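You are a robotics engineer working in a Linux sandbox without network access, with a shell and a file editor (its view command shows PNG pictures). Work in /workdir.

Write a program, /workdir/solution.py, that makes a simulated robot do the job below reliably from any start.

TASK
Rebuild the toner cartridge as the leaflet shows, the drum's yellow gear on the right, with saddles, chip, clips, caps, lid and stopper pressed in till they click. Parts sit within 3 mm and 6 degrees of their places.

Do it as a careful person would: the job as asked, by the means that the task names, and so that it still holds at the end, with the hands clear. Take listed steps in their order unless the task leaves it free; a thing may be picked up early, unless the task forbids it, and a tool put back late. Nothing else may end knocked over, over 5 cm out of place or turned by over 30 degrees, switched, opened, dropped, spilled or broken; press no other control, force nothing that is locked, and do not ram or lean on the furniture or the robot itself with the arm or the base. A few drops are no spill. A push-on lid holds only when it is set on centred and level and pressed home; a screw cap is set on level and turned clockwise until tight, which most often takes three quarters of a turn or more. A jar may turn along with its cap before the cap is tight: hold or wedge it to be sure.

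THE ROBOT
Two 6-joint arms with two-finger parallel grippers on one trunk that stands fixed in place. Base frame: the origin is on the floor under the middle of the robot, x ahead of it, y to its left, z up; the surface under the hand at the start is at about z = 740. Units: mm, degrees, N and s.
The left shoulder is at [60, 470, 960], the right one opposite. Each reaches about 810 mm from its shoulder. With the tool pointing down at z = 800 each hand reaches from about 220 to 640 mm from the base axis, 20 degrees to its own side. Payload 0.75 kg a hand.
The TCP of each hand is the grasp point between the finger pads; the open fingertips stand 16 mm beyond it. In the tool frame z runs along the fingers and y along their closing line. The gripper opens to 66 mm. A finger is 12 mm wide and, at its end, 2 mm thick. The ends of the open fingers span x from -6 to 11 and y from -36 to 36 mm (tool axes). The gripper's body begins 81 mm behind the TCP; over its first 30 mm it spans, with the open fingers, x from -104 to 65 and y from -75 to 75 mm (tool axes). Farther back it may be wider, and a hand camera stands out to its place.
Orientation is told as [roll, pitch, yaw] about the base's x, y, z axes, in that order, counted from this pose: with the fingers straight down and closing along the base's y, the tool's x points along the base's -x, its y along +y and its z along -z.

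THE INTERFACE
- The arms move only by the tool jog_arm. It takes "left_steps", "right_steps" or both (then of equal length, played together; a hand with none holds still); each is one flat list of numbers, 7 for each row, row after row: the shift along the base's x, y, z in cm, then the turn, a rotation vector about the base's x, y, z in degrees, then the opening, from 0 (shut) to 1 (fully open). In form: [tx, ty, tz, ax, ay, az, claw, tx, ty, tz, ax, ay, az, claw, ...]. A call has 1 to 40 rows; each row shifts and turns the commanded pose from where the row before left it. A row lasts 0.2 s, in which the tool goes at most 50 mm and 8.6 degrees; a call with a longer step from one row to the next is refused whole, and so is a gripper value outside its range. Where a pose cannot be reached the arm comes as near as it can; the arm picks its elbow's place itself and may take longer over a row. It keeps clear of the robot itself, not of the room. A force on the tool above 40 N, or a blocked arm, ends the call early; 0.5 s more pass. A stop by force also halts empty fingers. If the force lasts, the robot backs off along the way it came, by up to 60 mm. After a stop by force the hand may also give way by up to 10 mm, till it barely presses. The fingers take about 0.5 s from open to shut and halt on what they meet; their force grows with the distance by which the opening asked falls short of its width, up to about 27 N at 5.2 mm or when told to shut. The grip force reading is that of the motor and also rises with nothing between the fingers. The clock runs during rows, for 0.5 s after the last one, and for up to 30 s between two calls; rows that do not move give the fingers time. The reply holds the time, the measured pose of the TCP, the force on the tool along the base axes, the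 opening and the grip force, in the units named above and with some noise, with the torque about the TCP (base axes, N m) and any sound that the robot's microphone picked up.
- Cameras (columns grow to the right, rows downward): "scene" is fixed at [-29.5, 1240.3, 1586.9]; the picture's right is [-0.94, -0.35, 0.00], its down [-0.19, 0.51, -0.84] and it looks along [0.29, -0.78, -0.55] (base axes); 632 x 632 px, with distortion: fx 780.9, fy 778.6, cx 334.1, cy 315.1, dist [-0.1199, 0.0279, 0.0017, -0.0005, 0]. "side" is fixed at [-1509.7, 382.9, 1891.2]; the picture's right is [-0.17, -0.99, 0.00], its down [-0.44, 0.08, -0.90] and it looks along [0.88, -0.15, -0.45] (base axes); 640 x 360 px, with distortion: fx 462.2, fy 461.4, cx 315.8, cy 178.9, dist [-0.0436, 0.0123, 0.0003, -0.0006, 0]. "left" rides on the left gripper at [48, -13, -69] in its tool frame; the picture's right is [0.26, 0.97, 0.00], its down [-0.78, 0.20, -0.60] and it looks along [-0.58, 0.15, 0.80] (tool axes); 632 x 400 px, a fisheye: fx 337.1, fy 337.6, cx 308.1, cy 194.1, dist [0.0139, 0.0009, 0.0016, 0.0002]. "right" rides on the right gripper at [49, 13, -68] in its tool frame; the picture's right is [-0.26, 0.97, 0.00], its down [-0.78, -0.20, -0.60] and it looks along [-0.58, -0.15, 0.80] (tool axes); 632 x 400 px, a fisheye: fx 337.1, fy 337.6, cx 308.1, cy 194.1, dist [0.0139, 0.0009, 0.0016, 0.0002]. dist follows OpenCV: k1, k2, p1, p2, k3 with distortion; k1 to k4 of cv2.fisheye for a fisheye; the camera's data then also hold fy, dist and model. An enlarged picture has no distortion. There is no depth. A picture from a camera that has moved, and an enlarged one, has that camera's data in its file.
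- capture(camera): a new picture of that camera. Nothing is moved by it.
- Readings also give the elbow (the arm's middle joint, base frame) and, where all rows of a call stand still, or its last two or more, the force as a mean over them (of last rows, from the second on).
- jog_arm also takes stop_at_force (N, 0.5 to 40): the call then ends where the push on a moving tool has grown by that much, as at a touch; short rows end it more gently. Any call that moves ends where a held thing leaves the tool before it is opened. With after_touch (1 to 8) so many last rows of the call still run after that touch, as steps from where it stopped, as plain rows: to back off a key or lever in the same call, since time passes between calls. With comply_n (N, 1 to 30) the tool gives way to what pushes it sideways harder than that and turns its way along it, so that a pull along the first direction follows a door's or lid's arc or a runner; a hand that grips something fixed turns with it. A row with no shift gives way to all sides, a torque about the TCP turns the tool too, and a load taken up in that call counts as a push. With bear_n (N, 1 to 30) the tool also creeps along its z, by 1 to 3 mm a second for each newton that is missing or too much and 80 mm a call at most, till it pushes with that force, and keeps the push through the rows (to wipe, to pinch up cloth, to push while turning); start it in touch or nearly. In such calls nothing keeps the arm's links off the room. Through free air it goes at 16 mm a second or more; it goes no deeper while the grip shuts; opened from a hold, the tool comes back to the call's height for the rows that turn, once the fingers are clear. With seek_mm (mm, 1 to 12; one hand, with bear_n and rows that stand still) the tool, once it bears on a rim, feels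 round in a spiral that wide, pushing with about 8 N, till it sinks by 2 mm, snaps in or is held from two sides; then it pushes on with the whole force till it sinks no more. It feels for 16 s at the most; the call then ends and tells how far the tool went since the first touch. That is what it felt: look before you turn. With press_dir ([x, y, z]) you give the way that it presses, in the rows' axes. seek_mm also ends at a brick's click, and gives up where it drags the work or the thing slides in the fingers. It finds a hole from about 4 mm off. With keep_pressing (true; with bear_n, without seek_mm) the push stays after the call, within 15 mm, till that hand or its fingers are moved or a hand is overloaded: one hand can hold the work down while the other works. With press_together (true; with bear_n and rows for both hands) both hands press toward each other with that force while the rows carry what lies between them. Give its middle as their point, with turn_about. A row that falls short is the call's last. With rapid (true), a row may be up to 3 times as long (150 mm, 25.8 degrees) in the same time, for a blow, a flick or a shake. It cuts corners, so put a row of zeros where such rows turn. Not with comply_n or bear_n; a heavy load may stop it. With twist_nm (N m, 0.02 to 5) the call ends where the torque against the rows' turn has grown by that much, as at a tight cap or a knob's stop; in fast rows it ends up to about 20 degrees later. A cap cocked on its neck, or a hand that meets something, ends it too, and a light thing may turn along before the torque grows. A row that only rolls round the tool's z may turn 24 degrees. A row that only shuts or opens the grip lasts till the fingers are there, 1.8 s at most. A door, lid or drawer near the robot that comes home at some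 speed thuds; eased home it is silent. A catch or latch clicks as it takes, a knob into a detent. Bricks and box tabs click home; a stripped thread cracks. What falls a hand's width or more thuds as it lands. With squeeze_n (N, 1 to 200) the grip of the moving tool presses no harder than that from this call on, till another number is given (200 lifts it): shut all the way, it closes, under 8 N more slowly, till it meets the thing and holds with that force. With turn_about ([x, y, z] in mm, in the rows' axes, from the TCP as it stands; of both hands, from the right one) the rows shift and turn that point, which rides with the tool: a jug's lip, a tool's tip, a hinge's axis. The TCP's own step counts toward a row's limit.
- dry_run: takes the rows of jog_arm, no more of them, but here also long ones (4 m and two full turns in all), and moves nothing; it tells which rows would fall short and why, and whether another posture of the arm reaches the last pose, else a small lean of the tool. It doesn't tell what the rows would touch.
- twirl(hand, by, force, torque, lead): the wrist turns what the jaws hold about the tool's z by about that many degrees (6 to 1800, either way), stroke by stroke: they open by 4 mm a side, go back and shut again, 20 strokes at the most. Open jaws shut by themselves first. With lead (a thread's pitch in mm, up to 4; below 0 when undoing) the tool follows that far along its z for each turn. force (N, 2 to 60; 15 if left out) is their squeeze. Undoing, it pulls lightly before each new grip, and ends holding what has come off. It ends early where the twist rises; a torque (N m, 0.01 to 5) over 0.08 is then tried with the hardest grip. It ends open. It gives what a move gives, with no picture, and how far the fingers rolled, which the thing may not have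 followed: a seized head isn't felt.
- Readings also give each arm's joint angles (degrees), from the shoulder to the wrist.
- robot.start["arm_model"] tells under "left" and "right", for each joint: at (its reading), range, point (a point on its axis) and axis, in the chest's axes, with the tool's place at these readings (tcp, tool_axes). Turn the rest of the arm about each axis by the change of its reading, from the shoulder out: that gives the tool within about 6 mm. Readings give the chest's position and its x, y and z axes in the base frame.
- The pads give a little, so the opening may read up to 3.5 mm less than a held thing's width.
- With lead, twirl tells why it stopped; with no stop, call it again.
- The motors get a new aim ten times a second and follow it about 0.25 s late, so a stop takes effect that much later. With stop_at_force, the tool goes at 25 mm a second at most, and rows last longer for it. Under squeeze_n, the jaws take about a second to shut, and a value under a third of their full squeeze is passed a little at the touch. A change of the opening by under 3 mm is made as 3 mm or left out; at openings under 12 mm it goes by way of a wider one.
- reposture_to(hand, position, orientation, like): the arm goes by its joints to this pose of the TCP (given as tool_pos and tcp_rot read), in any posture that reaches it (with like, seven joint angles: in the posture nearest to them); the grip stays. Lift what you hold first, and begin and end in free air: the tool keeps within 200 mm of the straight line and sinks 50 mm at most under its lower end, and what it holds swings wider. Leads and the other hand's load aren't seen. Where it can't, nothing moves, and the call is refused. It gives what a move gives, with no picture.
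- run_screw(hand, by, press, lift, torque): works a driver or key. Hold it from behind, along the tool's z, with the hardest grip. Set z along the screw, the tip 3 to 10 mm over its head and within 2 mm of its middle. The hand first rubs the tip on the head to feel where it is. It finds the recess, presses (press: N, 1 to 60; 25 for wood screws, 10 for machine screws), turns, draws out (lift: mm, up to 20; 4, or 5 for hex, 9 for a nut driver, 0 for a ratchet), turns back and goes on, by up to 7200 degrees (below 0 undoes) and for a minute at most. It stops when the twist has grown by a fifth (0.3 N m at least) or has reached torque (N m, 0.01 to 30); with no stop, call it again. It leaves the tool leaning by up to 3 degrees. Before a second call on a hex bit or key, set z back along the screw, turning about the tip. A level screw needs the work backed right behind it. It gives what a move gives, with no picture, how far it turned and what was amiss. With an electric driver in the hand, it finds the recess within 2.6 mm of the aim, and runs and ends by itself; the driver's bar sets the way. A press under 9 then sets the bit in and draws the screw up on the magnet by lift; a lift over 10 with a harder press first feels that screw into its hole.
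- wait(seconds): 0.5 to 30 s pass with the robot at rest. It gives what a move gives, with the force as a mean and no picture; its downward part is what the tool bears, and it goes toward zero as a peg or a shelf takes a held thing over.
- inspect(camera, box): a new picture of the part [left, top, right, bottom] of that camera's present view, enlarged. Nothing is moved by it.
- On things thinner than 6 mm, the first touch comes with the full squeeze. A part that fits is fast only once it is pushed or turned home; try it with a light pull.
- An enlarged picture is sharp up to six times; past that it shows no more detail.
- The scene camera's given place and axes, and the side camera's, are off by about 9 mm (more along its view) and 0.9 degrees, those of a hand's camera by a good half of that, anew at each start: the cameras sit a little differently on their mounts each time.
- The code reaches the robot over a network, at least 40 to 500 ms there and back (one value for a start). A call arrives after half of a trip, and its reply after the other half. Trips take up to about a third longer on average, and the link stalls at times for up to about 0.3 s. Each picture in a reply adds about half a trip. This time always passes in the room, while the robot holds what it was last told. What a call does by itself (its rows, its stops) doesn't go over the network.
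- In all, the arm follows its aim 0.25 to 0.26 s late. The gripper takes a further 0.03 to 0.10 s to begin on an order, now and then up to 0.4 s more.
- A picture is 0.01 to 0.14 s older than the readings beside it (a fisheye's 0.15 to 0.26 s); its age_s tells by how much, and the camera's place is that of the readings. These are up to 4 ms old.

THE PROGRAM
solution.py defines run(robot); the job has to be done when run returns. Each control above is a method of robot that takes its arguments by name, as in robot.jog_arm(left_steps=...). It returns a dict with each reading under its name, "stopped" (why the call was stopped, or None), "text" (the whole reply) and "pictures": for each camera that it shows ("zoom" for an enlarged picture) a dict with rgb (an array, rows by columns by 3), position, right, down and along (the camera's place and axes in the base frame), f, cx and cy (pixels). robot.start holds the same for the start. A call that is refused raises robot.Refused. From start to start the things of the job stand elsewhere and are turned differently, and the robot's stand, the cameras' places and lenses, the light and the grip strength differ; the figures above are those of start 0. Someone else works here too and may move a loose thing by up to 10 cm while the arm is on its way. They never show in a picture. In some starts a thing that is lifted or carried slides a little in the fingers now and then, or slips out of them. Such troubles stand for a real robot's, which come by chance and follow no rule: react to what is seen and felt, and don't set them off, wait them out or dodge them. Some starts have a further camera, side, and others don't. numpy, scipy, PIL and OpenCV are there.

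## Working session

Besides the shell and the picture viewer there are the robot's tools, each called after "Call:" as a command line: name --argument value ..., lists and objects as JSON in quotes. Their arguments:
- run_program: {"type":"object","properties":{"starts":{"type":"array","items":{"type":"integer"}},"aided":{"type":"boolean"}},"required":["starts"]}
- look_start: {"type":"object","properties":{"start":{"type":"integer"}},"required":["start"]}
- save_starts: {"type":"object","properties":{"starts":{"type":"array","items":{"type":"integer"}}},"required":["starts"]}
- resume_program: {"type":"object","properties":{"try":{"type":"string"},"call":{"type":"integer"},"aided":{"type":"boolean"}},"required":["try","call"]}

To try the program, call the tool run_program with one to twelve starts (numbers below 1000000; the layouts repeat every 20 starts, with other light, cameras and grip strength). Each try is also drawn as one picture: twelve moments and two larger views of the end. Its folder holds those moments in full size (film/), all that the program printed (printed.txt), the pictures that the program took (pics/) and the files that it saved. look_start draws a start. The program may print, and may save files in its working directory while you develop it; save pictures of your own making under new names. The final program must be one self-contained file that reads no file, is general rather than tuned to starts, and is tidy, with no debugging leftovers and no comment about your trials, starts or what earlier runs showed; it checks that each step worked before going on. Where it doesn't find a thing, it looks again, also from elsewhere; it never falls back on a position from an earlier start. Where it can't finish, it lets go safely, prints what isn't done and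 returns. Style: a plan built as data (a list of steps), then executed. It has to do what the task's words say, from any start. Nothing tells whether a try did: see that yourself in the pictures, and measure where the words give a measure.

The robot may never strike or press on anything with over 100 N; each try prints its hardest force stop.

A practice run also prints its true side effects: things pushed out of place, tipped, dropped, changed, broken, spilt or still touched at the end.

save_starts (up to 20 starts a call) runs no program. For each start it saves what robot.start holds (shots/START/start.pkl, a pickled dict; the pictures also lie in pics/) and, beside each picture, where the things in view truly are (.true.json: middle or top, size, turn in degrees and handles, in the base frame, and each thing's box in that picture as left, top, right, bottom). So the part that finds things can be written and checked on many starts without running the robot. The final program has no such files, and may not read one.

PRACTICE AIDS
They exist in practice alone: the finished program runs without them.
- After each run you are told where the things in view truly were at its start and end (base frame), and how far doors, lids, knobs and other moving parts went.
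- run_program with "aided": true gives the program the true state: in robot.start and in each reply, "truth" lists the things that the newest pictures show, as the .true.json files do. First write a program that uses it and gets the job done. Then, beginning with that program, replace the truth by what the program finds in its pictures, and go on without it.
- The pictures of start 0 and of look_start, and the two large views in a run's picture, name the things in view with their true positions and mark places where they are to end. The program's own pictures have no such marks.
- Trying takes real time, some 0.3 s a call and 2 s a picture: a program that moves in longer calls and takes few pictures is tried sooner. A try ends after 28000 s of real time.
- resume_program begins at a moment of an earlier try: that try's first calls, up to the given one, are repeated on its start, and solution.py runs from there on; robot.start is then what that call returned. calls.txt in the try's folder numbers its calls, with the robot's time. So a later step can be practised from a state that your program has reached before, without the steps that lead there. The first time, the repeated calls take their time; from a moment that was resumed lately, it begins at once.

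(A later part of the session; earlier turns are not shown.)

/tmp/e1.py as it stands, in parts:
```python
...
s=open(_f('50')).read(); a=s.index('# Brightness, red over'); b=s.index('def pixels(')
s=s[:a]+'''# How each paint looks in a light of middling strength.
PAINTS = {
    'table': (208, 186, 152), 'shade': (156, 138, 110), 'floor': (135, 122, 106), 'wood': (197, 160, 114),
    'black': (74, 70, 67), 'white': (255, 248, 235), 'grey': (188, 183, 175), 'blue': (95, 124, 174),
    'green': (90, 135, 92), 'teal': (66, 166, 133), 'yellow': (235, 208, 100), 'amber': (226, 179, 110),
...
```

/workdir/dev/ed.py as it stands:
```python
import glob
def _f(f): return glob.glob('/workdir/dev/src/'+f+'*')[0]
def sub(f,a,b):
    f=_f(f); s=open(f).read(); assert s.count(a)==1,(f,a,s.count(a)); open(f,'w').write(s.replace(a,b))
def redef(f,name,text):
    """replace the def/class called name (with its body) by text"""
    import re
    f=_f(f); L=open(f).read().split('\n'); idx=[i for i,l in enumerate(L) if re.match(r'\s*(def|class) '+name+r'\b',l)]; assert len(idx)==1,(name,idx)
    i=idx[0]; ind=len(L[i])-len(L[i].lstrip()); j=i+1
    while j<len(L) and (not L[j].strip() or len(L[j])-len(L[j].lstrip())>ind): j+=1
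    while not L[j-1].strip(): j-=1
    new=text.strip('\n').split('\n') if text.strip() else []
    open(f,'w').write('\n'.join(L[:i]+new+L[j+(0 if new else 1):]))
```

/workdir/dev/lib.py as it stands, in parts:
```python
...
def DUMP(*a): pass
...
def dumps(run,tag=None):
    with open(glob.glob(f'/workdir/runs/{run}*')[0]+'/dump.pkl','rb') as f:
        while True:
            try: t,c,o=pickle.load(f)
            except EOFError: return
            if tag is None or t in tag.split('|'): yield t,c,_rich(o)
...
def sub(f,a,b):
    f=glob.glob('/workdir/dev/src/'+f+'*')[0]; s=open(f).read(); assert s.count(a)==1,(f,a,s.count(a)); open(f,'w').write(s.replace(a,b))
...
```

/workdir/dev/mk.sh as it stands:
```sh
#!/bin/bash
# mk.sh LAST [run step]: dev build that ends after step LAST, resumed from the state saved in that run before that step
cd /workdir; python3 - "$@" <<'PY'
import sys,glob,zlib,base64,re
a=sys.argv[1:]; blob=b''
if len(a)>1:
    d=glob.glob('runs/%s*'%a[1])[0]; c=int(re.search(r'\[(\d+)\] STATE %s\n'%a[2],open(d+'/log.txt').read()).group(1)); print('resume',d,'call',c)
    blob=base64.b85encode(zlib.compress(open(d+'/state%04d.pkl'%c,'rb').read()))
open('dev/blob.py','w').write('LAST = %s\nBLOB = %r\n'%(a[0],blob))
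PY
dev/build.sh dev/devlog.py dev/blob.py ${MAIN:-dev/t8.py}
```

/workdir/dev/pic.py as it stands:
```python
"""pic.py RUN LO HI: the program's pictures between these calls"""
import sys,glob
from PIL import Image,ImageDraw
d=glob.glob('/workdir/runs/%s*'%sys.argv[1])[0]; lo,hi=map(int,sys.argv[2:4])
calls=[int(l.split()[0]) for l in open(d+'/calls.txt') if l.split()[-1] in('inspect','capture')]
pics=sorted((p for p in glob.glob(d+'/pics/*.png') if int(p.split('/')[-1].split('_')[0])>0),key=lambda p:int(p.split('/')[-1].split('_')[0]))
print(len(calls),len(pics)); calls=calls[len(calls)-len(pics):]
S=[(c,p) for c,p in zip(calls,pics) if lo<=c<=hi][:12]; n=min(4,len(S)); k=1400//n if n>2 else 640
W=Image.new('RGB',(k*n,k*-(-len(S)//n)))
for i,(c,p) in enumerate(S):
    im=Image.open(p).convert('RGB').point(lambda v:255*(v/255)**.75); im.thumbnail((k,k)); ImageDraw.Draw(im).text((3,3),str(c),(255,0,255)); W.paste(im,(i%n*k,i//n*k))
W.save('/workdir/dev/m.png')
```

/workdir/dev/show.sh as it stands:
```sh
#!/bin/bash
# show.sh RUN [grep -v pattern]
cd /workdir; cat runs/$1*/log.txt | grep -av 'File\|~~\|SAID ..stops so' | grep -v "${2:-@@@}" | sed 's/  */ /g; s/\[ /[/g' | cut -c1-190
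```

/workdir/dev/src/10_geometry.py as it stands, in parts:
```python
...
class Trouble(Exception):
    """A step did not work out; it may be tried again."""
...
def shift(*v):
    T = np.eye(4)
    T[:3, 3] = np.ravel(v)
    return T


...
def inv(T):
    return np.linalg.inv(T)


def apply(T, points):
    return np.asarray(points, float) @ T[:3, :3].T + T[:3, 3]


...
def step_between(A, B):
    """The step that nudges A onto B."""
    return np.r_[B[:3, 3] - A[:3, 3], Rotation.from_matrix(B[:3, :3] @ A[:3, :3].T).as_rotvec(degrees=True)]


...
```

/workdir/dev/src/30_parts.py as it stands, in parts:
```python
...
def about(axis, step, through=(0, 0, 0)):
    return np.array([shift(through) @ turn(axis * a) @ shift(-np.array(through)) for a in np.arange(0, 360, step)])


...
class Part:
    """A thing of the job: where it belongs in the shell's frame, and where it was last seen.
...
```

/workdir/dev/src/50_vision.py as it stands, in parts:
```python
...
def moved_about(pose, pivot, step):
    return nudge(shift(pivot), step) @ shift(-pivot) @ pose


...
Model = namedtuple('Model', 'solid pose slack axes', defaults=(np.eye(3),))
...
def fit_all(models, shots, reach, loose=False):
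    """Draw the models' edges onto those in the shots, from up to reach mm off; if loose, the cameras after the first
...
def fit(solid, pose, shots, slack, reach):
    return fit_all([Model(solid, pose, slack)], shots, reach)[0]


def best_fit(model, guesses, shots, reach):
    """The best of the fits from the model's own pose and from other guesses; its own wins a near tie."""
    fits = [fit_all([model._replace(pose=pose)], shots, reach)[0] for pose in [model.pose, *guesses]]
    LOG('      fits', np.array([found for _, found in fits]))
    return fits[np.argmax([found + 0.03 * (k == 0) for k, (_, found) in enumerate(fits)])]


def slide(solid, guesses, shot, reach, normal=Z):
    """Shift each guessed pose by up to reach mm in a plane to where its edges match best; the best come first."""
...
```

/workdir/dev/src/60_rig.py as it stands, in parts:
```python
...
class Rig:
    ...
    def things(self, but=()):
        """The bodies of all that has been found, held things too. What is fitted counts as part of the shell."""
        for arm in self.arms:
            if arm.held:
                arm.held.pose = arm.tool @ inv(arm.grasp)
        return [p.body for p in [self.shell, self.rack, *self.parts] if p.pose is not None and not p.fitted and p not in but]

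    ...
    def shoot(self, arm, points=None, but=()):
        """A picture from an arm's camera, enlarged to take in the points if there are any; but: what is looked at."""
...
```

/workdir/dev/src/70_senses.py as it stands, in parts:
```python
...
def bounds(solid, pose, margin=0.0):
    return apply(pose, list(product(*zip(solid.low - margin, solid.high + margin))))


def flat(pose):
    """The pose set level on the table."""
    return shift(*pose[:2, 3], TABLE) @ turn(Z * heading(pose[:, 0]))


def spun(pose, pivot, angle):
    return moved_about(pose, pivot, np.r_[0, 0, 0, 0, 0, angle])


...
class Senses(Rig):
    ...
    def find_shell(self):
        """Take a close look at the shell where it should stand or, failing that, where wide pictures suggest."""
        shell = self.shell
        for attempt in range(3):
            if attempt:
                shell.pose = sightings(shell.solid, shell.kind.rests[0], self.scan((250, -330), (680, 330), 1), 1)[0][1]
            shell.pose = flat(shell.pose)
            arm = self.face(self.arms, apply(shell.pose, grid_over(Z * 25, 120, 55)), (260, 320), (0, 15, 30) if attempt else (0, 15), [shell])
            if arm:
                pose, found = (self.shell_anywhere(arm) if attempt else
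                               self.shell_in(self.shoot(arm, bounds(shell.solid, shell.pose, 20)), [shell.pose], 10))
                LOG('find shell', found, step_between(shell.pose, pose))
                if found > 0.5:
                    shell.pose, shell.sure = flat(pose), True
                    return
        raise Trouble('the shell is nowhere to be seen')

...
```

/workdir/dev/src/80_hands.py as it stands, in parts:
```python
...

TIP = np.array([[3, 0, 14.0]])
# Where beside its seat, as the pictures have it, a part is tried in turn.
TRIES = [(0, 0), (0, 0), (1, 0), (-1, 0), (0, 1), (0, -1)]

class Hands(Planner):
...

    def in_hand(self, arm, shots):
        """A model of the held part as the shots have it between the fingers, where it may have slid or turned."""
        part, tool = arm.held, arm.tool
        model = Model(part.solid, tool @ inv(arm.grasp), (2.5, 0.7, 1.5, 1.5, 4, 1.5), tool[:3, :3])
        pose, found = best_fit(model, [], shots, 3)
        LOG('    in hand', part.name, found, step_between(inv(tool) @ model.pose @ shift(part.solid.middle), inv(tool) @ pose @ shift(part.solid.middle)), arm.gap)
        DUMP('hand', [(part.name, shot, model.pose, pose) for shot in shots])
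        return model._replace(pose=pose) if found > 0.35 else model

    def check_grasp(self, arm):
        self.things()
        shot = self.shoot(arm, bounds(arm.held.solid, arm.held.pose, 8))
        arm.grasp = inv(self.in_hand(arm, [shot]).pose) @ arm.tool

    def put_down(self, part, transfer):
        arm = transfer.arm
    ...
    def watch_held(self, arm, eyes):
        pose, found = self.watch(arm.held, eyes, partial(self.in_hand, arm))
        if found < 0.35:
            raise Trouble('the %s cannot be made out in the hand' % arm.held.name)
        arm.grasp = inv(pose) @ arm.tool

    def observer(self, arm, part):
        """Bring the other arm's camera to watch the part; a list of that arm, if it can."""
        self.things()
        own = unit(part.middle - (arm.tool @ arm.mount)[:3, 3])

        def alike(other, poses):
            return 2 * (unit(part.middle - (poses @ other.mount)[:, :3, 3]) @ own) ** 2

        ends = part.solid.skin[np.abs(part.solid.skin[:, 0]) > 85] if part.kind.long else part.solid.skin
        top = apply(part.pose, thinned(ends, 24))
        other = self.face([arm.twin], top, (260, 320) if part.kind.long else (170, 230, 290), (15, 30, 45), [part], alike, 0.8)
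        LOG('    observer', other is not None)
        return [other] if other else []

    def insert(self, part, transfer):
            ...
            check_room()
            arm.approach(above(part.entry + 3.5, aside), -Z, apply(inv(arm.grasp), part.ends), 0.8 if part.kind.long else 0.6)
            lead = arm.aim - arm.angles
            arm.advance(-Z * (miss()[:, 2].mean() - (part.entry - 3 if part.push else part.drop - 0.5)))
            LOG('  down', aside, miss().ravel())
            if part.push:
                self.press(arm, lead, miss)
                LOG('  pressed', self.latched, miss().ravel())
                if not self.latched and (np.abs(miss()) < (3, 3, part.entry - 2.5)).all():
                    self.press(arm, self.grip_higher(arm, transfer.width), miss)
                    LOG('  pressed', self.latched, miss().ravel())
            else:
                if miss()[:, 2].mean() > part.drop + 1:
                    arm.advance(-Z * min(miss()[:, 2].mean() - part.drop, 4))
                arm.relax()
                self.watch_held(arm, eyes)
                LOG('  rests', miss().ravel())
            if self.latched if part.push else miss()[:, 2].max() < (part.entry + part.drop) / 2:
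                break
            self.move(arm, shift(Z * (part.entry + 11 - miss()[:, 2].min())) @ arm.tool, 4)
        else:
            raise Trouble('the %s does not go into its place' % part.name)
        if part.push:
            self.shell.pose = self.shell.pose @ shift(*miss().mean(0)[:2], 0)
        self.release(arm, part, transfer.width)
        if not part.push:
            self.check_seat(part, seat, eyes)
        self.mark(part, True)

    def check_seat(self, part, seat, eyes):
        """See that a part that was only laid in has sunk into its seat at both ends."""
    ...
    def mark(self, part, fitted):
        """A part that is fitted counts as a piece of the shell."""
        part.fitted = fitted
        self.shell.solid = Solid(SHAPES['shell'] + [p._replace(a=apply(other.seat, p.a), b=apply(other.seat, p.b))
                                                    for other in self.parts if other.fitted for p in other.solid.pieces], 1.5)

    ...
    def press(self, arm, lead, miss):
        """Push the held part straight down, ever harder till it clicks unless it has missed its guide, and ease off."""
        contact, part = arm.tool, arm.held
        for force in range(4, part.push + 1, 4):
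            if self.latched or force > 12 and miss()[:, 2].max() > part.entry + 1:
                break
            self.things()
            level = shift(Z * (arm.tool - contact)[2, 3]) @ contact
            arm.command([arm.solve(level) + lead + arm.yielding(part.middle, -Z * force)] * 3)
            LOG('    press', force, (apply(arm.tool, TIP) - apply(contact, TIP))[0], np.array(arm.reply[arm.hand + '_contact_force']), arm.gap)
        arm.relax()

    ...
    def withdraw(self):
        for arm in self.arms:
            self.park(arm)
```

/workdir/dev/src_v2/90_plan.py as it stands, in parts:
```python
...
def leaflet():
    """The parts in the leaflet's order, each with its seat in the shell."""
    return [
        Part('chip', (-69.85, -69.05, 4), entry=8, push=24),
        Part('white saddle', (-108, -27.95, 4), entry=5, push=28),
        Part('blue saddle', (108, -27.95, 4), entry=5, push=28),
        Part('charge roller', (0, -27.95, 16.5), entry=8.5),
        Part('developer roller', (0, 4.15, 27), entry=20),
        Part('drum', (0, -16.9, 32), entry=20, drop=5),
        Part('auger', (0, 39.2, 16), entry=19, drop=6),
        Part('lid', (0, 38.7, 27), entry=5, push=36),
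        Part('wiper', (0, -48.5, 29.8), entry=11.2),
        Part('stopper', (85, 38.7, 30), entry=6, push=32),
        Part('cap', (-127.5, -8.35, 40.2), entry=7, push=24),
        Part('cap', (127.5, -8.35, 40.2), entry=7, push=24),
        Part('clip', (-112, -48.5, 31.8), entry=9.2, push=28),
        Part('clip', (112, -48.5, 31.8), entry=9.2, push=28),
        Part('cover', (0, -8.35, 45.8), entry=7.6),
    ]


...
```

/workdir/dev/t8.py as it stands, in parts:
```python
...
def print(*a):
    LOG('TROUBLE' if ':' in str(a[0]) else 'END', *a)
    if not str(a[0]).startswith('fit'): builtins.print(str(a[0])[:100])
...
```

```bash
cd /workdir; dev/show.sh 039_start40 'matches\|fits\|solved\|calib' | awk -F'[][]' '$2>=150 && $2<=480' | cut -c1-170
```

```text
[152] find shell 0.69 [-0.52 -0.64 0.32 -0.01 0.15 0.09]
[152] workplace [540.57 75.42 740. ] [400. 30. 740.]
[152] plan chip 6.89 L(397,149,up1)0°w20=0.3 L(426,251,up1)0°w20=0.4 L(426,251,up1)45°w20=1.8 L(275,165,up2)45°w20=1.2 L(275,165,up2)0°w20=0.2 L(330,99,up2)0°w20=0.1
[156] last look chip 0.97 [0.2 0.62 -0.72 -0.01 0. -0.14]
[156] take chip left 32 [0.18 0.58 -0.71 -0.01 0. -0.14]
[159] approach 3 0.81
[160] close in 0.58 [-0.98 -0.11 0.58]
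[161] gripped 19.0 20 [-1.12 -1.2 0.4 0.03 0.09 0.15]
[163] in hand chip 0.74 [-0.44 0.07 -0.59 0.1 -1.57 -0.19] 19.0
[165] in hand chip 0.75 [0.02 0. -0.03 -0.03 0.35 -0.02] 19.0
[168] approach 3 1.1
[170] close in 1.56 [0.59 -0.3 1.56]
[173] plan white saddle 6.01 L(342,176,up0)0°w14=0.1 L(284,162,up0)0°w14=0.1 L(284,162,up0)52°w14=2.1 L(372,138,up2)38°w14=2.3
[175] last look white saddle 1.18 [-0.68 1. 0.08 0.01 -0.04 -0.3 ]
[175] take white saddle left 26 [-0.68 1.03 0.07 0.01 -0.04 -0.3 ]
[176] approach 1 0.66
[177] close in -0.32 [-0.64 -0.15 -0.32]
[178] gripped 13.2 14 [-1.12 -0.04 -0.82 0.35 0.15 0.24]
[180] in hand white saddle 0.96 [-0.08 0.13 0.68 0.11 0.04 -0.02] 13.2
[183] in hand white saddle 0.78 [-0.02 0.03 0.16 0.12 -0.09 -0.13] 13.2
[184] approach 1 1.25
[185] close in 0.11 [0.61 0.68 0.11]
[188] plan blue saddle 5.71 L(404,64,up0)0°w14=0.1 L(268,120,up0)0°w14=0.2 L(268,120,up0)45°w14=1.9 L(372,-78,up2)45°w14=2.1
[190] last look blue saddle 1.37 [-0.17 -0.27 -0.06 0. -0.01 -0.3 ]
[190] take blue saddle left 26 [-0.15 -0.28 -0.06 0. -0.01 -0.3 ]
[194] approach 4 0.75
[195] close in -1.9 [0.05 1.42 -1.9 ]
[196] gripped 13.2 14 [0.24 1.32 -2.02 0.45 -0.03 -0.13]
[198] in hand blue saddle 0.91 [-0.37 0.16 0.49 0.43 -0.17 -0.12] 13.2
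[201] in hand blue saddle 0.93 [0.04 0.01 0.08 -0.3 0.18 -0.22] 13.2
[202] approach 1 1.83
[203] close in 0.33 [-1.6 0.58 0.33]
[206] plan lid 2.49 R(495,-239,up2)0°w14=0.1 R(456,-240,up2)0°w14=0.2 R(456,-240,up2)15°w14=0.3 R(438,30,up2)15°w14=0.4
[211] last look lid 1.18 [-0.72 -1.36 1.15 0.03 0.22 -0.15]
[211] take lid right 26 [-0.62 -1.38 1.15 0.03 0.22 -0.15]
[212] approach 1 0.25
[213] close in 0.24 [0.45 0.46 0.24]
[214] gripped 13.0 14 [0.21 0.34 -0.26 0.08 -0.11 -0.2 ]
[216] in hand lid 0.81 [0.34 0.05 -0.04 1.44 -0.11 -0.24] 13.0
[218] in hand lid 0.82 [0.04 -0.01 2.87 -0.05 -0.11 0.33] 13.0
[219] approach 1 2.28
[221] close in 2.04 [-0.65 -0.52 2.04]
[224] plan stopper 2.05 R(364,7,up2)8°w16=0.1 R(456,-150,up2)7°w16=0.2 R(456,-150,up2)0°w16=0.2 R(438,-55,up2)0°w16=0.1
[226] last look stopper 1.31 [-0.37 0.71 1.45 -0.02 0.04 -1. ]
[226] take stopper right 28 [-0.33 0.7 1.45 -0.02 0.04 -1. ]
[231] approach 5 0.32
[233] close in -0.36 [-0.15 -0.59 -0.44]
[234] gripped 14.5 16 [0.26 0.52 -0.33 0.24 -0.24 -0.24]
[236] in hand stopper 0.9 [-0.88 0.02 -0.09 -0.21 0.13 -0. ] 14.5
[238] in hand stopper 0.89 [0.01 0. -0.01 -0.02 -0.06 -0. ] 14.5
[239] approach 1 0.41
[241] close in 1.95 [1.4 0.7 1.95]
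[244] plan cap 5.17 L(316,86,up0)0°w52=0.1 L(326,206,up0)0°w52=0.2 L(326,206,up0)38°w52=1.1 L(391,157,up2)52°w52=2.3
[249] last look cap 1.17 [0.52 0.66 -0.26 0. 0.09 -0.08]
[249] take cap left 64 [0.54 0.67 -0.26 0. 0.09 -0.08]
[251] approach 2 0.65
[252] close in -0.26 [0.45 -0.94 -0.26]
[253] gripped 51.5 52 [-0.04 0.22 -0.68 0.07 -0.04 -0.05]
[255] in hand cap 0.75 [0.57 0.06 0.56 -0.08 -1.04 -0.08] 51.5
[258] in hand cap 0.79 [0.19 -0.03 1.95 -0.03 0.87 -0.1 ] 51.5
[259] approach 1 0.57
[261] close in 1.48 [-0.15 -0.3 1.48]
[264] plan clip 2.15 L(406,7,up2)8°w13=0.1 L(276,75,up2)7°w13=0.2 R(276,75,up2)7°w13=0.3 R(351,-82,up2)7°w13=0.1
[267] last look clip 1.27 [-0.23 0.03 0.34 -0.02 -0.03 -1.07]
[267] take clip left 25 [-0.26 0.02 0.34 -0.02 -0.03 -1.07]
[269] approach 2 0.61
[270] close in -1.11 [-0.11 -0.6 -1.07]
[271] gripped 11.8 13 [0.21 -0.8 -0.97 -0.01 -0.01 0.16]
[273] in hand clip 0.9 [-1.08 0.03 0.7 -0.1 -1.15 0.08] 11.8
[276] in hand clip 0.89 [-0.17 0.03 0.36 -0.04 0.02 0.06] 11.8
[277] approach 1 0.18
[278] close in 0.45 [-0.31 0.18 0.45]
[284] last look shell 1.15 [0.95 0.91 0.58 0.11 -0.03 0.01]
[284] take shell left 14.7 [0.94 0.85 0.56 0.11 -0.03 0.01]
[287] approach 3 0.35
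[288] close in 0.02 [0.79 1.58 -0.18]
[289] gripped 2.5 2.7 [0.81 1.18 -0.18 -0.01 0.19 0.19]
[296] find shell 0.69 [-0.45 -0.41 -0.36 0.01 -0.04 0.12]
[296] plan chip 6.84 L(426,250,up1)0°w20=0.2 L(385,190,up1)0°w20=0.3 L(385,190,up1)45°w20=1.8 L(275,210,up2)45°w20=1.3 L(275,210,up2)0°w20=0.2 L(332,99,up2)0°w20=0.1
[299] last look chip 0.96 [0.08 -0.02 -0.21 0. 0. -0.1 ]
[299] take chip left 32 [0.05 -0.02 -0.21 0. 0. -0.1 ]
[300] approach 1 0.88
[301] close in -0.56 [-0.73 -0.54 -0.56]
[302] gripped 19.0 20 [-0.6 -0.12 -0.77 -0. 0.07 -0.15]
[304] in hand chip 0.89 [0.12 0.1 -0.12 -0.11 3.26 -0.55] 19.0
[307] in hand chip 0.91 [0.06 0.02 -0.04 -0.28 -1.18 0.07] 19.0
[308] approach 1 2.1
[309] close in 0.89 [-1.31 2.38 0.89]
[312] workplace [401.78 29.77 740. ] [401.78 29.77 740. ]
[312] plan chip 4.61 L(384,193,up1)45°w20=1.7 L(275,210,up2)45°w20=1.2 L(275,210,up2)0°w20=0.2 L(332,99,up2)0°w20=0.1
[315] last look chip 1.27 [-1.27 -1.23 -0.17 0.09 -0.07 -0.31]
[315] take chip left 32 [-1.23 -1.38 -0.12 0.09 -0.07 -0.31]
[317] approach 2 0.89
[318] close in 0.06 [-0.36 -0.77 0.7 ]
[319] gripped 19.0 20 [-0.93 -0.93 0.12 0.07 -0.2 0.12]
[321] in hand chip 1.0 [-0.42 0.14 -0.76 -0.33 0.35 0.06] 19.0
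[324] in hand chip 0.97 [1.25 -0.09 0.34 0.24 1.77 -0.19] 19.0
[325] approach 1 0.46
[327] close in 1.39 [-0.66 0.95 1.39]
[330] workplace [401.78 29.77 740. ] [401.78 29.77 740. ]
[330] plan chip 0.1 L(275,211,up2)0°w20=0.1 L(332,99,up2)0°w20=0.1
[333] last look chip 1.13 [-0.07 0.34 -1.89 -0.01 -0.03 -0.7 ]
[333] take chip left 32 [-0.12 0.31 -1.89 -0.01 -0.03 -0.7 ]
[334] approach 1 0.87
[335] close in -0.26 [0.15 0.18 -0.26]
[336] gripped 19.0 20 [-0.58 1.03 -0.57 0.39 0.29 0.15]
[338] in hand chip 0.94 [-0.05 0.16 0.77 -0.04 1.07 -0.45] 19.0
[341] shell [0.22 0.82 -0.35 0.1 -0.06 0.12]
[341] in hand chip 1.0 [-0.28 -0.07 0.4 -0.02 1.04 -0.01] 19.0
[341] joint 0.73 1.0 [0.23 0.81 -0.35 0.14 -0.09 0.12]
[342] observer False
[343] shell [0.2 -0.25 0.03 -0.03 -0.01 -0.01]
[343] in hand chip 0.9 [-0.14 -0.07 0.35 0.01 0.23 0.01] 19.0
[343] joint 0.76 0.9 [0.2 -0.24 0.04 -0.04 -0.02 -0.01]
[347] approach 4 0.5
[348] down (0, 0) [0.33 0.8 5.98 0.33 0.8 5.98]
[349] press 4 [-0.73 1.32 -1.51] [-2.2 3.2 5.1] 19.0
[350] press 8 [-0.64 1.35 -1.61] [-3.2 4.1 10.8] 19.0
[351] press 12 [-0.6 1.33 -1.71] [-3. 3.4 15.5] 19.0
[352] press 16 [-0.5 1.33 -1.71] [-2.8 2.6 18.9] 19.0
[353] press 20 [-0.5 1.33 -1.71] [-0.9 0.8 23.1] 19.0
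[354] press 24 [-0.5 1.33 -1.81] [-2.5 2.5 25.9] 19.0
[355] pressed False [-0.82 0.15 4.26 -0.82 0.15 4.26]
[357] approach 1 0.72
[361] TROUBLE fit the chip: the fingers missed the chip
[364] STEP 2 fit the chip
[366] find shell 0.65 [-0.79 -0.24 -0.34 0.3 -0.11 0.02]
[368] recognise chip 0.61 0.1 [337.39 99.22 761.71] [0. 0. 1.] -89
[381] candidate chip 0.66 [300. 105. 744.08]
[384] recognise chip 1.32 0.23 [299.22 105.38 744.18] [-0. -1. 0.] -101
[384] workplace [401.41 30.1 740. ] [401.41 30.1 740. ]
[384] plan chip 5.28 L(288,107,up1)37°w20=1.0 L(455,209,up2)53°w20=2.5 L(455,209,up2)0°w20=0.2 L(331,99,up2)0°w20=0.1
[386] last look chip 1.27 [0.03 0.87 -1.22 -0. -0.08 0.33]
[386] take chip left 32 [0.03 0.97 -1.19 -0. -0.08 0.33]
[387] approach 1 0.79
[389] close in 0.83 [0.19 -0.49 0.83]
[390] gripped 18.8 20 [-0.89 0.75 2.3 0.26 0.09 0.04]
[392] in hand chip 1.0 [1.54 0.09 -0.63 -0.2 -0.31 0.23] 18.8
[396] in hand chip 0.99 [0.09 0. -0.01 -0.07 -0.15 0.01] 18.8
[397] approach 1 0.47
[399] close in 1.65 [1.38 -0.9 1.65]
[402] workplace [401.41 30.1 740. ] [401.41 30.1 740. ]
[402] plan chip 0.1 L(457,209,up2)0°w20=0.1 L(331,99,up2)0°w20=0.1
[405] last look chip 1.16 [-0.24 -0.68 -0.48 0.02 -0.03 0.17]
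[405] take chip left 32 [-0.25 -0.69 -0.48 0.02 -0.03 0.17]
[408] approach 3 0.41
[410] close in -0.74 [0.83 -0.15 -0.74]
[411] gripped 19.0 20 [0.9 0.29 -1.16 0.06 -0.12 -0.02]
[413] in hand chip 1.0 [0.8 0.07 -1.08 0.07 -0.73 -0.24] 19.0
[416] shell [0.94 0.42 -0.12 0.07 -0.03 -0.11]
[416] in hand chip 0.96 [0.31 -0.17 -0.43 0.26 0.65 -0.3 ] 19.0
[416] joint 0.71 0.96 [0.94 0.41 -0.11 0.09 -0.05 -0.1 ]
[420] observer True
[422] shell [-0.05 0.21 -0.08 0.1 -0.08 0.02] [0.47 1.18 0.11 0.05 -0.04 0.09]
[422] in hand chip 0.95 [-0.2 0.11 0.24 -0.21 -0.27 0.25] 19.0
[422] joint 0.79 0.95 [0.01 0.16 -0.14 0.19 -0.14 0.07]
[425] approach 3 0.38
[426] down (0, 0) [0.9 0.29 6.75 0.9 0.29 6.75]
[427] press 4 [-0.06 0.08 -0.51] [-0.8 0.6 5.9] 19.0
[428] press 8 [-0.15 0.47 -1.91] [0.8 -1.1 8.4] 19.0
[429] SAID ['heard: snap']
[429] press 12 [-0.96 1.49 -6.59] [2.4 -3. 9.8] 19.0
[430] pressed True [-0.48 -0.78 0.16 -0.48 -0.78 0.16]
[435] find shell 0.71 [-0.76 0.52 -0.13 0.11 -0.07 0.02]
[435] STATE 3
[435] STEP 3 fit the white saddle
[435] workplace [400.81 31.67 740. ] [400.81 31.67 740. ]
[435] plan white saddle 6.09 L(284,162,up0)0°w14=0.1 L(291,187,up0)0°w14=0.1 R(291,187,up0)45°w14=2.4 R(371,139,up2)45°w14=2.0
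[441] last look white saddle 1.21 [0.38 0.25 -0.28 0.04 0.05 0.31]
[441] take white saddle left 26 [0.38 0.27 -0.28 0.04 0.05 0.31]
[442] approach 1 0.75
[443] close in 0.32 [0.92 0.03 0.32]
[444] gripped 13.2 14 [0.89 -0.14 -0.09 -0.19 -0.25 0.07]
[446] in hand white saddle 0.84 [-0.43 0.16 0.66 0.16 0.28 0.02] 13.2
[450] in hand white saddle 0.72 [-0.03 0. 0.16 0.09 -0.06 -0.08] 13.2
[451] approach 1 0.85
[452] close in 0.15 [-1.06 0.53 0.15]
[455] workplace [400.81 31.67 740. ] [400.81 31.67 740. ]
[455] plan white saddle 4.37 R(289,188,up0)45°w14=2.4 R(371,139,up2)45°w14=2.0
[460] last look white saddle 0.97 [0.3 1.3 1.05 -0.02 0.02 -0.66]
[460] take white saddle right 26 [0.07 1.31 1.06 -0.02 0.02 -0.66]
[462] approach 2 0.6
[463] close in -0.11 [0.88 0.41 0.26]
[464] gripped 13.2 14 [-0.37 1.13 0.18 -0.23 0.04 0.21]
[466] in hand white saddle 0.91 [-0.83 -0.12 -0.45 0.71 0.17 -0.36] 13.2
[469] shell [0.27 0.1 0.23 0.06 -0.04 -0.24]
[469] in hand white saddle 0.79 [0.37 0.06 -0.49 -0.36 -0.02 0.02] 13.2
[469] joint 0.74 0.8 [0.26 0.09 0.24 0.1 -0.08 -0.24]
[472] observer True
[474] shell [0.04 -0.13 0.13 0.07 -0.06 -0.03] [0.1 -1.65 -0.44 -0.04 -0.03 0.25]
[474] in hand white saddle 0.84 [-0.36 -0.21 0.8 0.81 -0.4 0.22] 13.2
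[474] joint 0.73 0.85 [0.11 -0.15 0.07 0.1 -0.08 -0.01]
[477] approach 3 0.57
[478] down (0, 0) [0.25 -0.16 2.03 0.25 -0.16 2.03]
[479] press 4 [-0.06 0.12 -0.86] [-1.4 -1.5 6. ] 13.2
[480] press 8 [-0.1 0.12 -0.95] [-4.3 -6.7 10.2] 13.2
```

```bash
cd /workdir; dev/show.sh 039_start40 'matches\|fits\|solved\|calib' | awk -F'[][]' '$2>=480' | grep -a 'STEP\|down\|press\|SAID\|seated\|rests\|observer\|higher\|TROUBLE' | cut -c1-130
```

```text
[480] press 8 [-0.1 0.12 -0.95] [-4.3 -6.7 10.2] 13.2
[481] press 12 [-0.11 0.32 -1.05] [-3.8 -5. 13.9] 13.2
[482] SAID ['heard: snap']
[482] press 16 [-0.16 -0.08 -1.96] [-2.5 -4. 16.5] 13.2
[483] pressed True [0.33 -0.17 0.08 0.33 -0.17 0.08]
[488] STEP 4 fit the blue saddle
[504] observer True
[511] down (0, 0) [-0.61 -0.5 1.33 -0.61 -0.5 1.33]
[512] press 4 [0.18 -0.4 -0.26] [1.1 0.2 4.7] 13.0
[513] press 8 [0.49 -0.88 -0.6 ] [-0.5 2.4 11.5] 13.0
[514] press 12 [0.58 -0.9 -0.76] [-3.5 5.9 14.7] 13.0
[515] SAID ['heard: snap']
[515] press 16 [0.49 -0.28 -1.6 ] [-1.6 3.9 18.5] 13.0
[516] pressed True [-0.31 -0.6 0.13 -0.31 -0.6 0.13]
[521] STEP 5 fit the charge roller
[537] observer True
[541] down (0, 0) [0.53 -0.9 -0.08 0.52 -0.04 1.25]
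[544] rests [-0.29 -0.49 0.5 -0.29 -0.37 0.66]
[549] seated 0.88 [-0.29 0.23 0.25 -0.29 0.33 -0.13]
[551] STEP 6 fit the developer roller
[568] observer True
[578] down (0, 0) [1.43 0.69 1.99 1.43 1.04 0.76]
[582] rests [1.25 0.6 0.42 1.25 0.21 0.37]
[587] seated 0.75 [1.11 -0.03 -0.04 1.11 -0.3 0.39]
[589] STEP 7 fit the drum
[606] observer True
[616] down (0, 0) [1.52 -0.09 4.95 1.51 1.28 6.18]
[619] rests [0.85 0.35 2.06 0.76 0.61 8.73]
[624] seated 0.95 [0.69 -0.55 -0.25 0.69 -0.34 -0.05]
[626] STEP 8 fit the auger
[642] observer True
[648] down (0, 0) [-0.04 0.15 5.54 -0.04 -0.05 4.44]
[651] rests [-0.2 -0.02 6.06 -0.2 -0.31 4.8 ]
[656] seated 0.64 [0.23 0.34 0.28 0.23 0.08 0.21]
[658] STEP 9 fit the lid
[674] observer True
[682] down (0, 0) [-0.47 -0.09 4.22 -0.47 0.19 4.1 ]
[683] press 4 [-0.34 -0.42 -1.61] [-6.7 -6.5 4.3] 13.0
[684] press 8 [-0.29 -0.43 -1.72] [-5.1 -5.4 9.8] 13.0
[685] press 12 [-0.26 -0.52 -1.81] [6.3 8.5 14.7] 13.0
[686] press 16 [-0.37 -0.74 -1.82] [-0.5 -0.4 16.4] 13.0
[687] press 20 [-0.59 -1.23 -1.82] [0.1 -1.2 17.2] 13.0
[688] SAID ['heard: snap']
[688] press 24 [-0.76 -1.54 -2.62] [5.3 5.1 22.2] 13.0
[689] pressed True [0.98 -1.15 0.96 0.98 -0.2 1.76]
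[694] STEP 10 fit the wiper
[709] observer True
[716] down (0, 0) [-0.54 0.78 3.42 -0.54 0.39 2.72]
[720] rests [-0.26 0.39 0.37 -0.26 0.51 0.2 ]
[725] seated 0.75 [-0.3 -0.15 -0.12 -0.3 0.37 -0.38]
[727] STEP 11 fit the stopper
[741] observer False
[746] down (0, 0) [0.31 0.61 2.86 0.31 0.61 2.86]
[747] press 4 [-0.64 -0.13 -1.5 ] [1.5 0.4 6.7] 14.5
[748] press 8 [-0.64 -0.13 -1.6 ] [-0.4 -1.6 10.3] 14.5
[749] press 12 [-0.63 -0.09 -1.79] [-3.1 -4.3 15.5] 14.5
[750] press 16 [-0.56 -0.05 -1.9 ] [-1. -0.9 19.2] 14.5
[751] SAID ['heard: snap']
[751] press 20 [-0.66 -0.05 -2.8 ] [1. 1.5 19.9] 14.5
[752] pressed True [0.39 -0.16 0.05 0.39 -0.16 0.05]
[757] STEP 12 fit the cap
[776] observer True
[782] down (0, 0) [-0.02 0.42 3.78 -0.02 0.42 3.78]
[783] press 4 [0.26 0.38 -2.92] [-4.2 0.5 6.7] 51.2
[784] SAID ['heard: snap']
[784] press 8 [0.68 0. -4.13] [-6. 3.3 14. ] 51.2
[785] pressed True [0.12 1.15 -0.14 0.12 1.15 -0.14]
[791] STEP 13 fit the cap
[795] TROUBLE fit the cap: the cap is not where it was
[798] STEP 13 fit the cap
[876] observer True
[882] down (0, 0) [0.54 -0.42 3.77 0.54 -0.42 3.77]
[883] press 4 [0.33 -0.06 -2.44] [-1.1 1.3 3.7] 51.5
[884] press 8 [0.31 -0.07 -3.37] [-3.6 -2.5 9.6] 51.5
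[885] SAID ['heard: snap']
[885] press 12 [0.37 0.12 -4.25] [-2.7 -2.4 16.1] 51.5
[886] SAID ['heard: pop']
[886] pressed False [0.39 -0.28 -0.39 0.39 -0.28 -0.39]
[887] SAID ['heard: snap']
[892] higher [0.58 -0.19 2.42 0.01 0. 0. ] 51.5
[893] pressed True [0.4 -0.26 -0.39 0.4 -0.26 -0.39]
[898] STEP 14 fit the clip
[912] observer False
[917] down (0, 0) [0.64 0.7 6.44 0.64 0.7 6.44]
[918] press 4 [-0.71 0.93 -2.99] [-1.1 0.8 2.2] 12.0
[919] press 8 [-0.86 1.33 -5.69] [1.9 -2.3 9.7] 12.0
[920] SAID ['heard: snap']
[920] press 12 [-0.65 1.14 -6.89] [-1.8 1.2 13.7] 12.0
[921] pressed True [-0.46 -0.08 -0.45 -0.46 -0.08 -0.45]
[927] STEP 15 fit the clip
[941] observer False
[944] down (0, 0) [-0.62 0.98 9.82 -0.62 0.98 9.82]
[945] press 4 [0.32 0.31 -1. ] [0. -2.1 4.7] 11.8
[946] press 8 [-2.09 -3.15 -7.2 ] [2.4 2.7 2.1] 11.8
[947] SAID ['heard: snap']
[947] press 12 [-1.56 -2.81 -8.8 ] [-3. -3.6 15.2] 11.8
[948] pressed True [2.16 -0.5 1.01 2.16 -0.5 1.01]
[954] STEP 16 fit the cover
[970] observer True
[976] down (0, 0) [-2.03 0.83 7.38 -2.04 1.47 5.02]
[980] rests [-0.82 0.17 5.4 -0.82 0.33 5.66]
[990] down (0, 0) [-1.23 0.65 7.01 -1.23 0.42 5.33]
[994] rests [-0.57 0.12 -0.76 -0.57 0.33 -0.18]
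[999] seated 0.98 [-0.84 0.73 -1.41 -0.85 0.35 -0.16]
[1001] STEP 17 draw the hands back
```

```bash
cd /workdir; grep -ah 'stopped' runs/0[23]*/log.txt | grep -av 'stops so far' | sed 's/^\[[0-9]*\]//' | cut -c1-200 | sort | uniq -c | sort -rn | head -20; python3 dev/pic.py 039_start40 340 369
```

```text
      1  TROUBLE fit the blue saddle: the right arm was stopped: stopped in row 3 (right hand): the force on the tool passed its limit at 42 N (the readings are from after the stop); the commanded pose is now
      1      feel stopped in row 8 (right hand): the force on the tool changed by as much as was asked; the commanded pose now lies on the row's line, as far along as the tool got [-1.58 -0.94 -1.68] ["stoppe
      1      feel stopped in row 8 (left hand): the force on the tool changed by as much as was asked; the commanded pose now lies on the row's line, as far along as the tool got [ 0.64  0.48 -1.45] ["stopped
      1      feel stopped in row 6 (right hand): the force on the tool changed by as much as was asked; the commanded pose now lies on the row's line, as far along as the tool got [ 0.    1.35 -0.29] ["stoppe
      1      feel stopped in row 5 (right hand): the force on the tool changed by as much as was asked; the commanded pose now lies on the row's line, as far along as the tool got [-1.62 -0.53 -5.76] ["stoppe
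      1      feel stopped in row 5 (left hand): the force on the tool changed by as much as was asked; the commanded pose now lies on the row's line, as far along as the tool got [-0.49  1.55 -9.82] ["stopped
      1      feel stopped in row 5 (left hand): the force on the tool changed by as much as was asked; the commanded pose now lies on the row's line, as far along as the tool got [ 0.98  0.46 -3.45] ["stopped
      1      feel stopped in row 4 (left hand): the force on the tool changed by as much as was asked; the commanded pose now lies on the row's line, as far along as the tool got [-0.37 -0.29 -4.33] ["stopped
      1      feel stopped in row 3 (right hand): the force on the tool changed by as much as was asked; the commanded pose now lies on the row's line, as far along as the tool got [-0.45  0.43 -7.73] ["stoppe
234 234
```

View /workdir/dev/m.png

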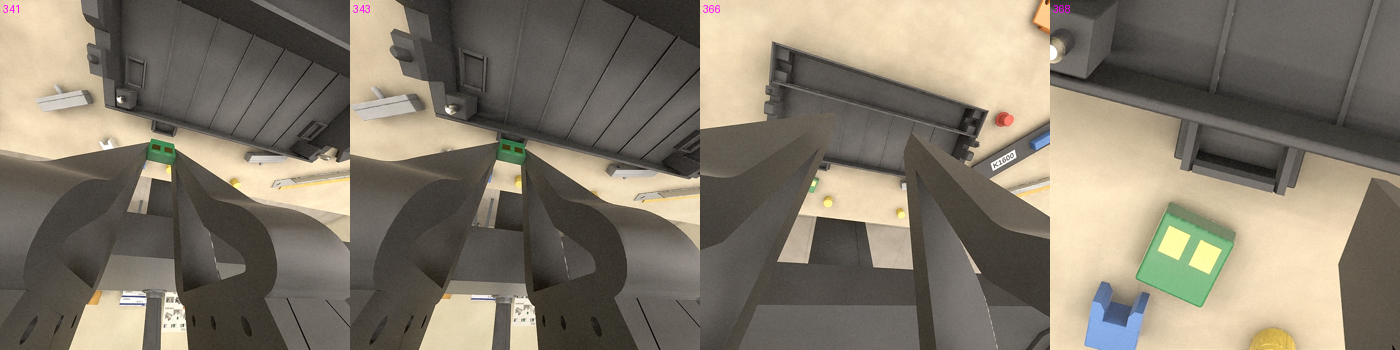

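```bash
cd /workdir; cp -r dev/src dev/src_v3; python3 - <<'E'
exec(open('/workdir/dev/ed.py').read())
sub('90',"entry=19, drop=6","entry=19, drop=11")
redef('80','in_hand','''
    def in_hand(self, arm, shots):
        """A model of the held part as the shots have it between the fingers, where it may have slid or turned."""
        part, tool = arm.held, arm.tool
        model = Model(part.solid, tool @ inv(arm.grasp), (2.5, 0.7, 1.5, 1.5, 4, 1.5), tool[:3, :3])
        pose, found = best_fit(model, [], shots, 3)
        if found < 0.65:
            step = 5 if part.kind.long else 12
            slid = [tool @ moved_about(inv(arm.grasp), TIP[0], np.array([x, 0, z, 0, tilt, 0]))
                    for x, z, tilt in product((-4, 0, 4), (0, 4, 8), (-step, 0, step))]
            pose, found = best_fit(model, slid, shots, 3)
        LOG('    in hand', part.name, found, step_between(inv(tool) @ model.pose @ shift(part.solid.middle), inv(tool) @ pose @ shift(part.solid.middle)), arm.gap)
        DUMP('hand', [(part.name, shot, model.pose, pose) for shot in shots])
        return model._replace(pose=pose) if found > 0.35 else model
''')
redef('80','watch','''
    def shell_near(self, shot):
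        """The shell's pose in a shot that shows some of it, from about where it should be."""
        shell = Model(self.shell.solid, self.shell.pose, STANDING)
        turned = [spun(shell.pose, self.shell.middle, angle) for angle in (-1.5, 0, 1.5)]
        pose, found = best_fit(shell, slide(shell.solid, turned, shot, 10)[:2], [shot], 2.5)
        if found < 0.6:
            pose, _ = best_fit(shell._replace(pose=pose), shell.pose @ about(Z, 60) @ shift(X * 3) @ inv(about(Z, 60)), [shot], 2.5)
        return pose

    def watch(self, part, eyes, model_of):
        """Look at a part at the shell from these arms, and fit the shell and a model of the part to their shots.
        Sets the shell's pose as the first camera has it; returns the part's pose and the share of its edges found."""
        self.things()
        shots = [self.shoot(eye, bounds(part.solid, part.pose, 14 if part.kind.long else 36)) for eye in eyes]
        seen = [self.shell_near(shot) for shot in shots]
        LOG('    shell', *[step_between(self.shell.pose, pose) for pose in seen])
        DUMP('shell', [('shell', shot, self.shell.pose, pose) for shot, pose in zip(shots, seen)])
        for shot, pose in zip(shots, seen):
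            shot.camera = seen[0] @ inv(pose) @ shot.camera
        (pose, found), result = fit_all([Model(self.shell.solid, seen[0], STANDING), model_of(shots)], shots, 2, loose=True)
        LOG('    joint', found, result[1], step_between(self.shell.pose, pose))
        if found < 0.4:
            raise Trouble('the shell is not where it was')
        self.shell.pose = pose
        return result
''')
sub('80',"TIP = np.array([[3, 0, 14.0]])\n","TIP = np.array([[3, 0, 14.0]])\nSTANDING = (4, 4, 0.7, 0.2, 0.2, 1)\n")
sub('80',"(15, 30, 45), [part], alike","(15, 30, 45, 58), [part], alike")
sub('80','''                if not self.latched and (np.abs(miss()) < (3, 3, part.entry - 2.5)).all():
''','''                if not self.latched:
                    self.watch_held(arm, eyes)
                    LOG('  rests', miss().ravel())
                if not self.latched and (np.abs(miss()) < (1.5, 1.5, min(part.entry - 2.5, 4))).all():
''')
sub('80','''            if self.latched or force > 12 and miss()[:, 2].max() > part.entry + 1:
''','''            felt = np.linalg.norm(arm.reply[arm.hand + '_contact_force'])
            if self.latched or felt > 34 or force > 12 and miss()[:, 2].max() > part.entry + 1:
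''')
sub('80','''        if not part.push:
            self.check_seat(part, seat, eyes)
        self.mark(part, True)
''','''        if not part.push and not self.seated(part, eyes) and not self.seated(part, self.onlookers(part)):
            raise Trouble('the %s has not sunk into its seat' % part.name)
        self.mark(part, True)
''')
redef('80','check_seat','''
    def onlookers(self, part):
        """Bring both cameras to where they see a part in the shell from above; a list of the arms that got there."""
        self.withdraw()
        arm = self.find_shell()
        return [arm] + self.observer(arm, part)

    def seated(self, part, eyes):
        """Whether a part that was only laid in has sunk into its seat at both ends."""
        seat, middle = part.seat, apply(part.seat, part.solid.middle)

        def lying(shots):
            model = Model(part.solid, self.shell.pose @ seat, (2, 2, 2, 3, 3, 3))
            raised = [self.shell.pose @ moved_about(seat, middle, np.r_[0, 0, (a + b) / 2, 0, np.degrees((a - b) / 250), 0])
                      for a, b in product((0, part.entry / 2, part.entry), repeat=2) if a or b]
            return model._replace(pose=best_fit(model, raised, shots, 3)[0])

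        part.pose = self.shell.pose @ seat
        part.pose, found = self.watch(part, eyes, lying)
        miss = apply(inv(self.shell.pose) @ part.pose, part.ends) - apply(seat, part.ends)
        LOG('  seated', found, miss.ravel())
        part.sure = found > 0.5
        return part.sure and np.abs(miss[:, :2]).max() < 3 and miss[:, 2].max() < 3
''')
sub('70','''        """Take a close look at the shell where it should stand or, failing that, where wide pictures suggest."""''','''        """Take a close look at the shell where it should stand or, failing that, where wide pictures suggest.
        Returns the arm that looked."""''')
sub('70','''                    shell.pose, shell.sure = flat(pose), True
                    return
''','''                    shell.pose, shell.sure = flat(pose), True
                    return arm
''')
E
dev/show.sh 039_start43 'matches\|solved\|calib' | grep -a -B12 -A1 'seated' | tail -16 | cut -c1-150
cat > dev/t_c.py <<'E'
exec(open('/workdir/dev/lib.py').read())
LOG=lambda *a:None
class H(Hands):
    def __init__(s): s.shell=Part('shell')
for run in sys.argv[1:]:
  for t,c,o in dumps(run,'shell'):
    h=H()
    for k,(n,shot,a,b) in enumerate(o):
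        S=max((x.solid for x in shot.screens),key=lambda S:len(S.pieces)); h.shell.solid=S; h.shell.pose=a
        _,f0=fit(S,b,[shot],STANDING,1)
        if f0<0.6:
            p=h.shell_near(shot); _,f1=fit(S,p,[shot],STANDING,1)
            print(run,c,k,round(f0,2),round(f1,2),step_between(a,b)[[0,1,2,5]],step_between(a,p)[[0,1,2,5]])
E
export OMP_NUM_THREADS=1 OPENBLAS_NUM_THREADS=1; time python3 dev/t_c.py 039_start43 039_start42 039_start40
```

```text
[484] find shell 0.65 [0.12 -0.1 0.16 0.05 -0.05 -0.16]
--
[514] fits [0.74 0.74 0.25]
[514] fits [0.62 0.61 0.38]
[514] shell [-0.1 -0.08 0.1 -0. -0.01 -0.08] [-0.23 -0.87 -0.14 0.01 0. 0.16]
[514] fits [0.63]
[514] in hand auger 0.63 [-1.2 0.02 1.28 0.06 -1.14 0.03] 12.5
[514] joint 0.64 0.68 [0.01 -0.01 0.16 -0.04 -0.01 -0. ]
[514] rests [1.92 -0.04 6.71 1.88 -0.46 2.36]
[519] fits [0.37 0.68 0.48]
[519] fits [0.41 0.34 0.41]
[519] shell [-2.3 1.23 0.16 0.02 0.03 0.37] [-0.77 -0.27 0.12 0.04 0.07 0.28]
[519] fits [0.35 0.38 0.47 0.33 0.33 0.33 0.32 0.34 0.35]
[519] joint 0.64 0.39 [-2.13 1.31 0.16 -0.02 0.07 0.5 ]
[519] seated 0.39 [1.34 0.17 1.35 0.98 0.93 14.75]
[519] TROUBLE fit the auger: the auger has not sunk into its seat
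039_start43 436 1 0.59 0.6 [-0.44 -0.54 -0.91  0.07] [-0.24 -0.49 -1.2   0.07]
039_start43 519 1 0.42 0.63 [-0.77 -0.27  0.12  0.28] [-1.74  0.37 -0.26  0.75]
039_start42 429 1 0.53 0.66 [-0.39  0.74 -0.22  1.1 ] [-1.49  0.06  0.06  0.45]
039_start40 711 0 0.56 0.56 [ 0.16  0.29  0.23 -0.03] [ 0.16  0.32  0.3  -0.07]
039_start40 740 0 0.56 0.58 [ 0.08 -0.38  0.73 -0.02] [ 0.14 -0.37  1.07 -0.04]
039_start40 742 0 0.57 0.57 [-0.31 -0.41 -0.13 -0.1 ] [-0.32 -0.42 -0.16 -0.09]
039_start40 940 0 0.58 0.59 [ 0.24 -0.11  0.23 -0.29] [ 0.18 -0.15  0.35 -0.29]
039_start40 942 0 0.57 0.57 [-1.35 -0.67 -0.02  0.2 ] [-1.54 -0.63 -0.14  0.3 ]
real	0m28.996s
user	0m26.700s
sys	0m2.212s
```

```bash
cd /workdir; sed -i 's/        if found < 0.6:\n            pose, _ = best_fit(shell._replace/X/' dev/src/80_hands.py; python3 - <<'E'
exec(open('/workdir/dev/ed.py').read())
sub('80','''        if found < 0.6:
            pose, _ = best_fit(shell._replace''','''        if found < 0.68:
            pose, _ = best_fit(shell._replace''')
E
dev/mk.sh 17; python3 dev/smoke.py x
```

```text
1930 solution.py
```

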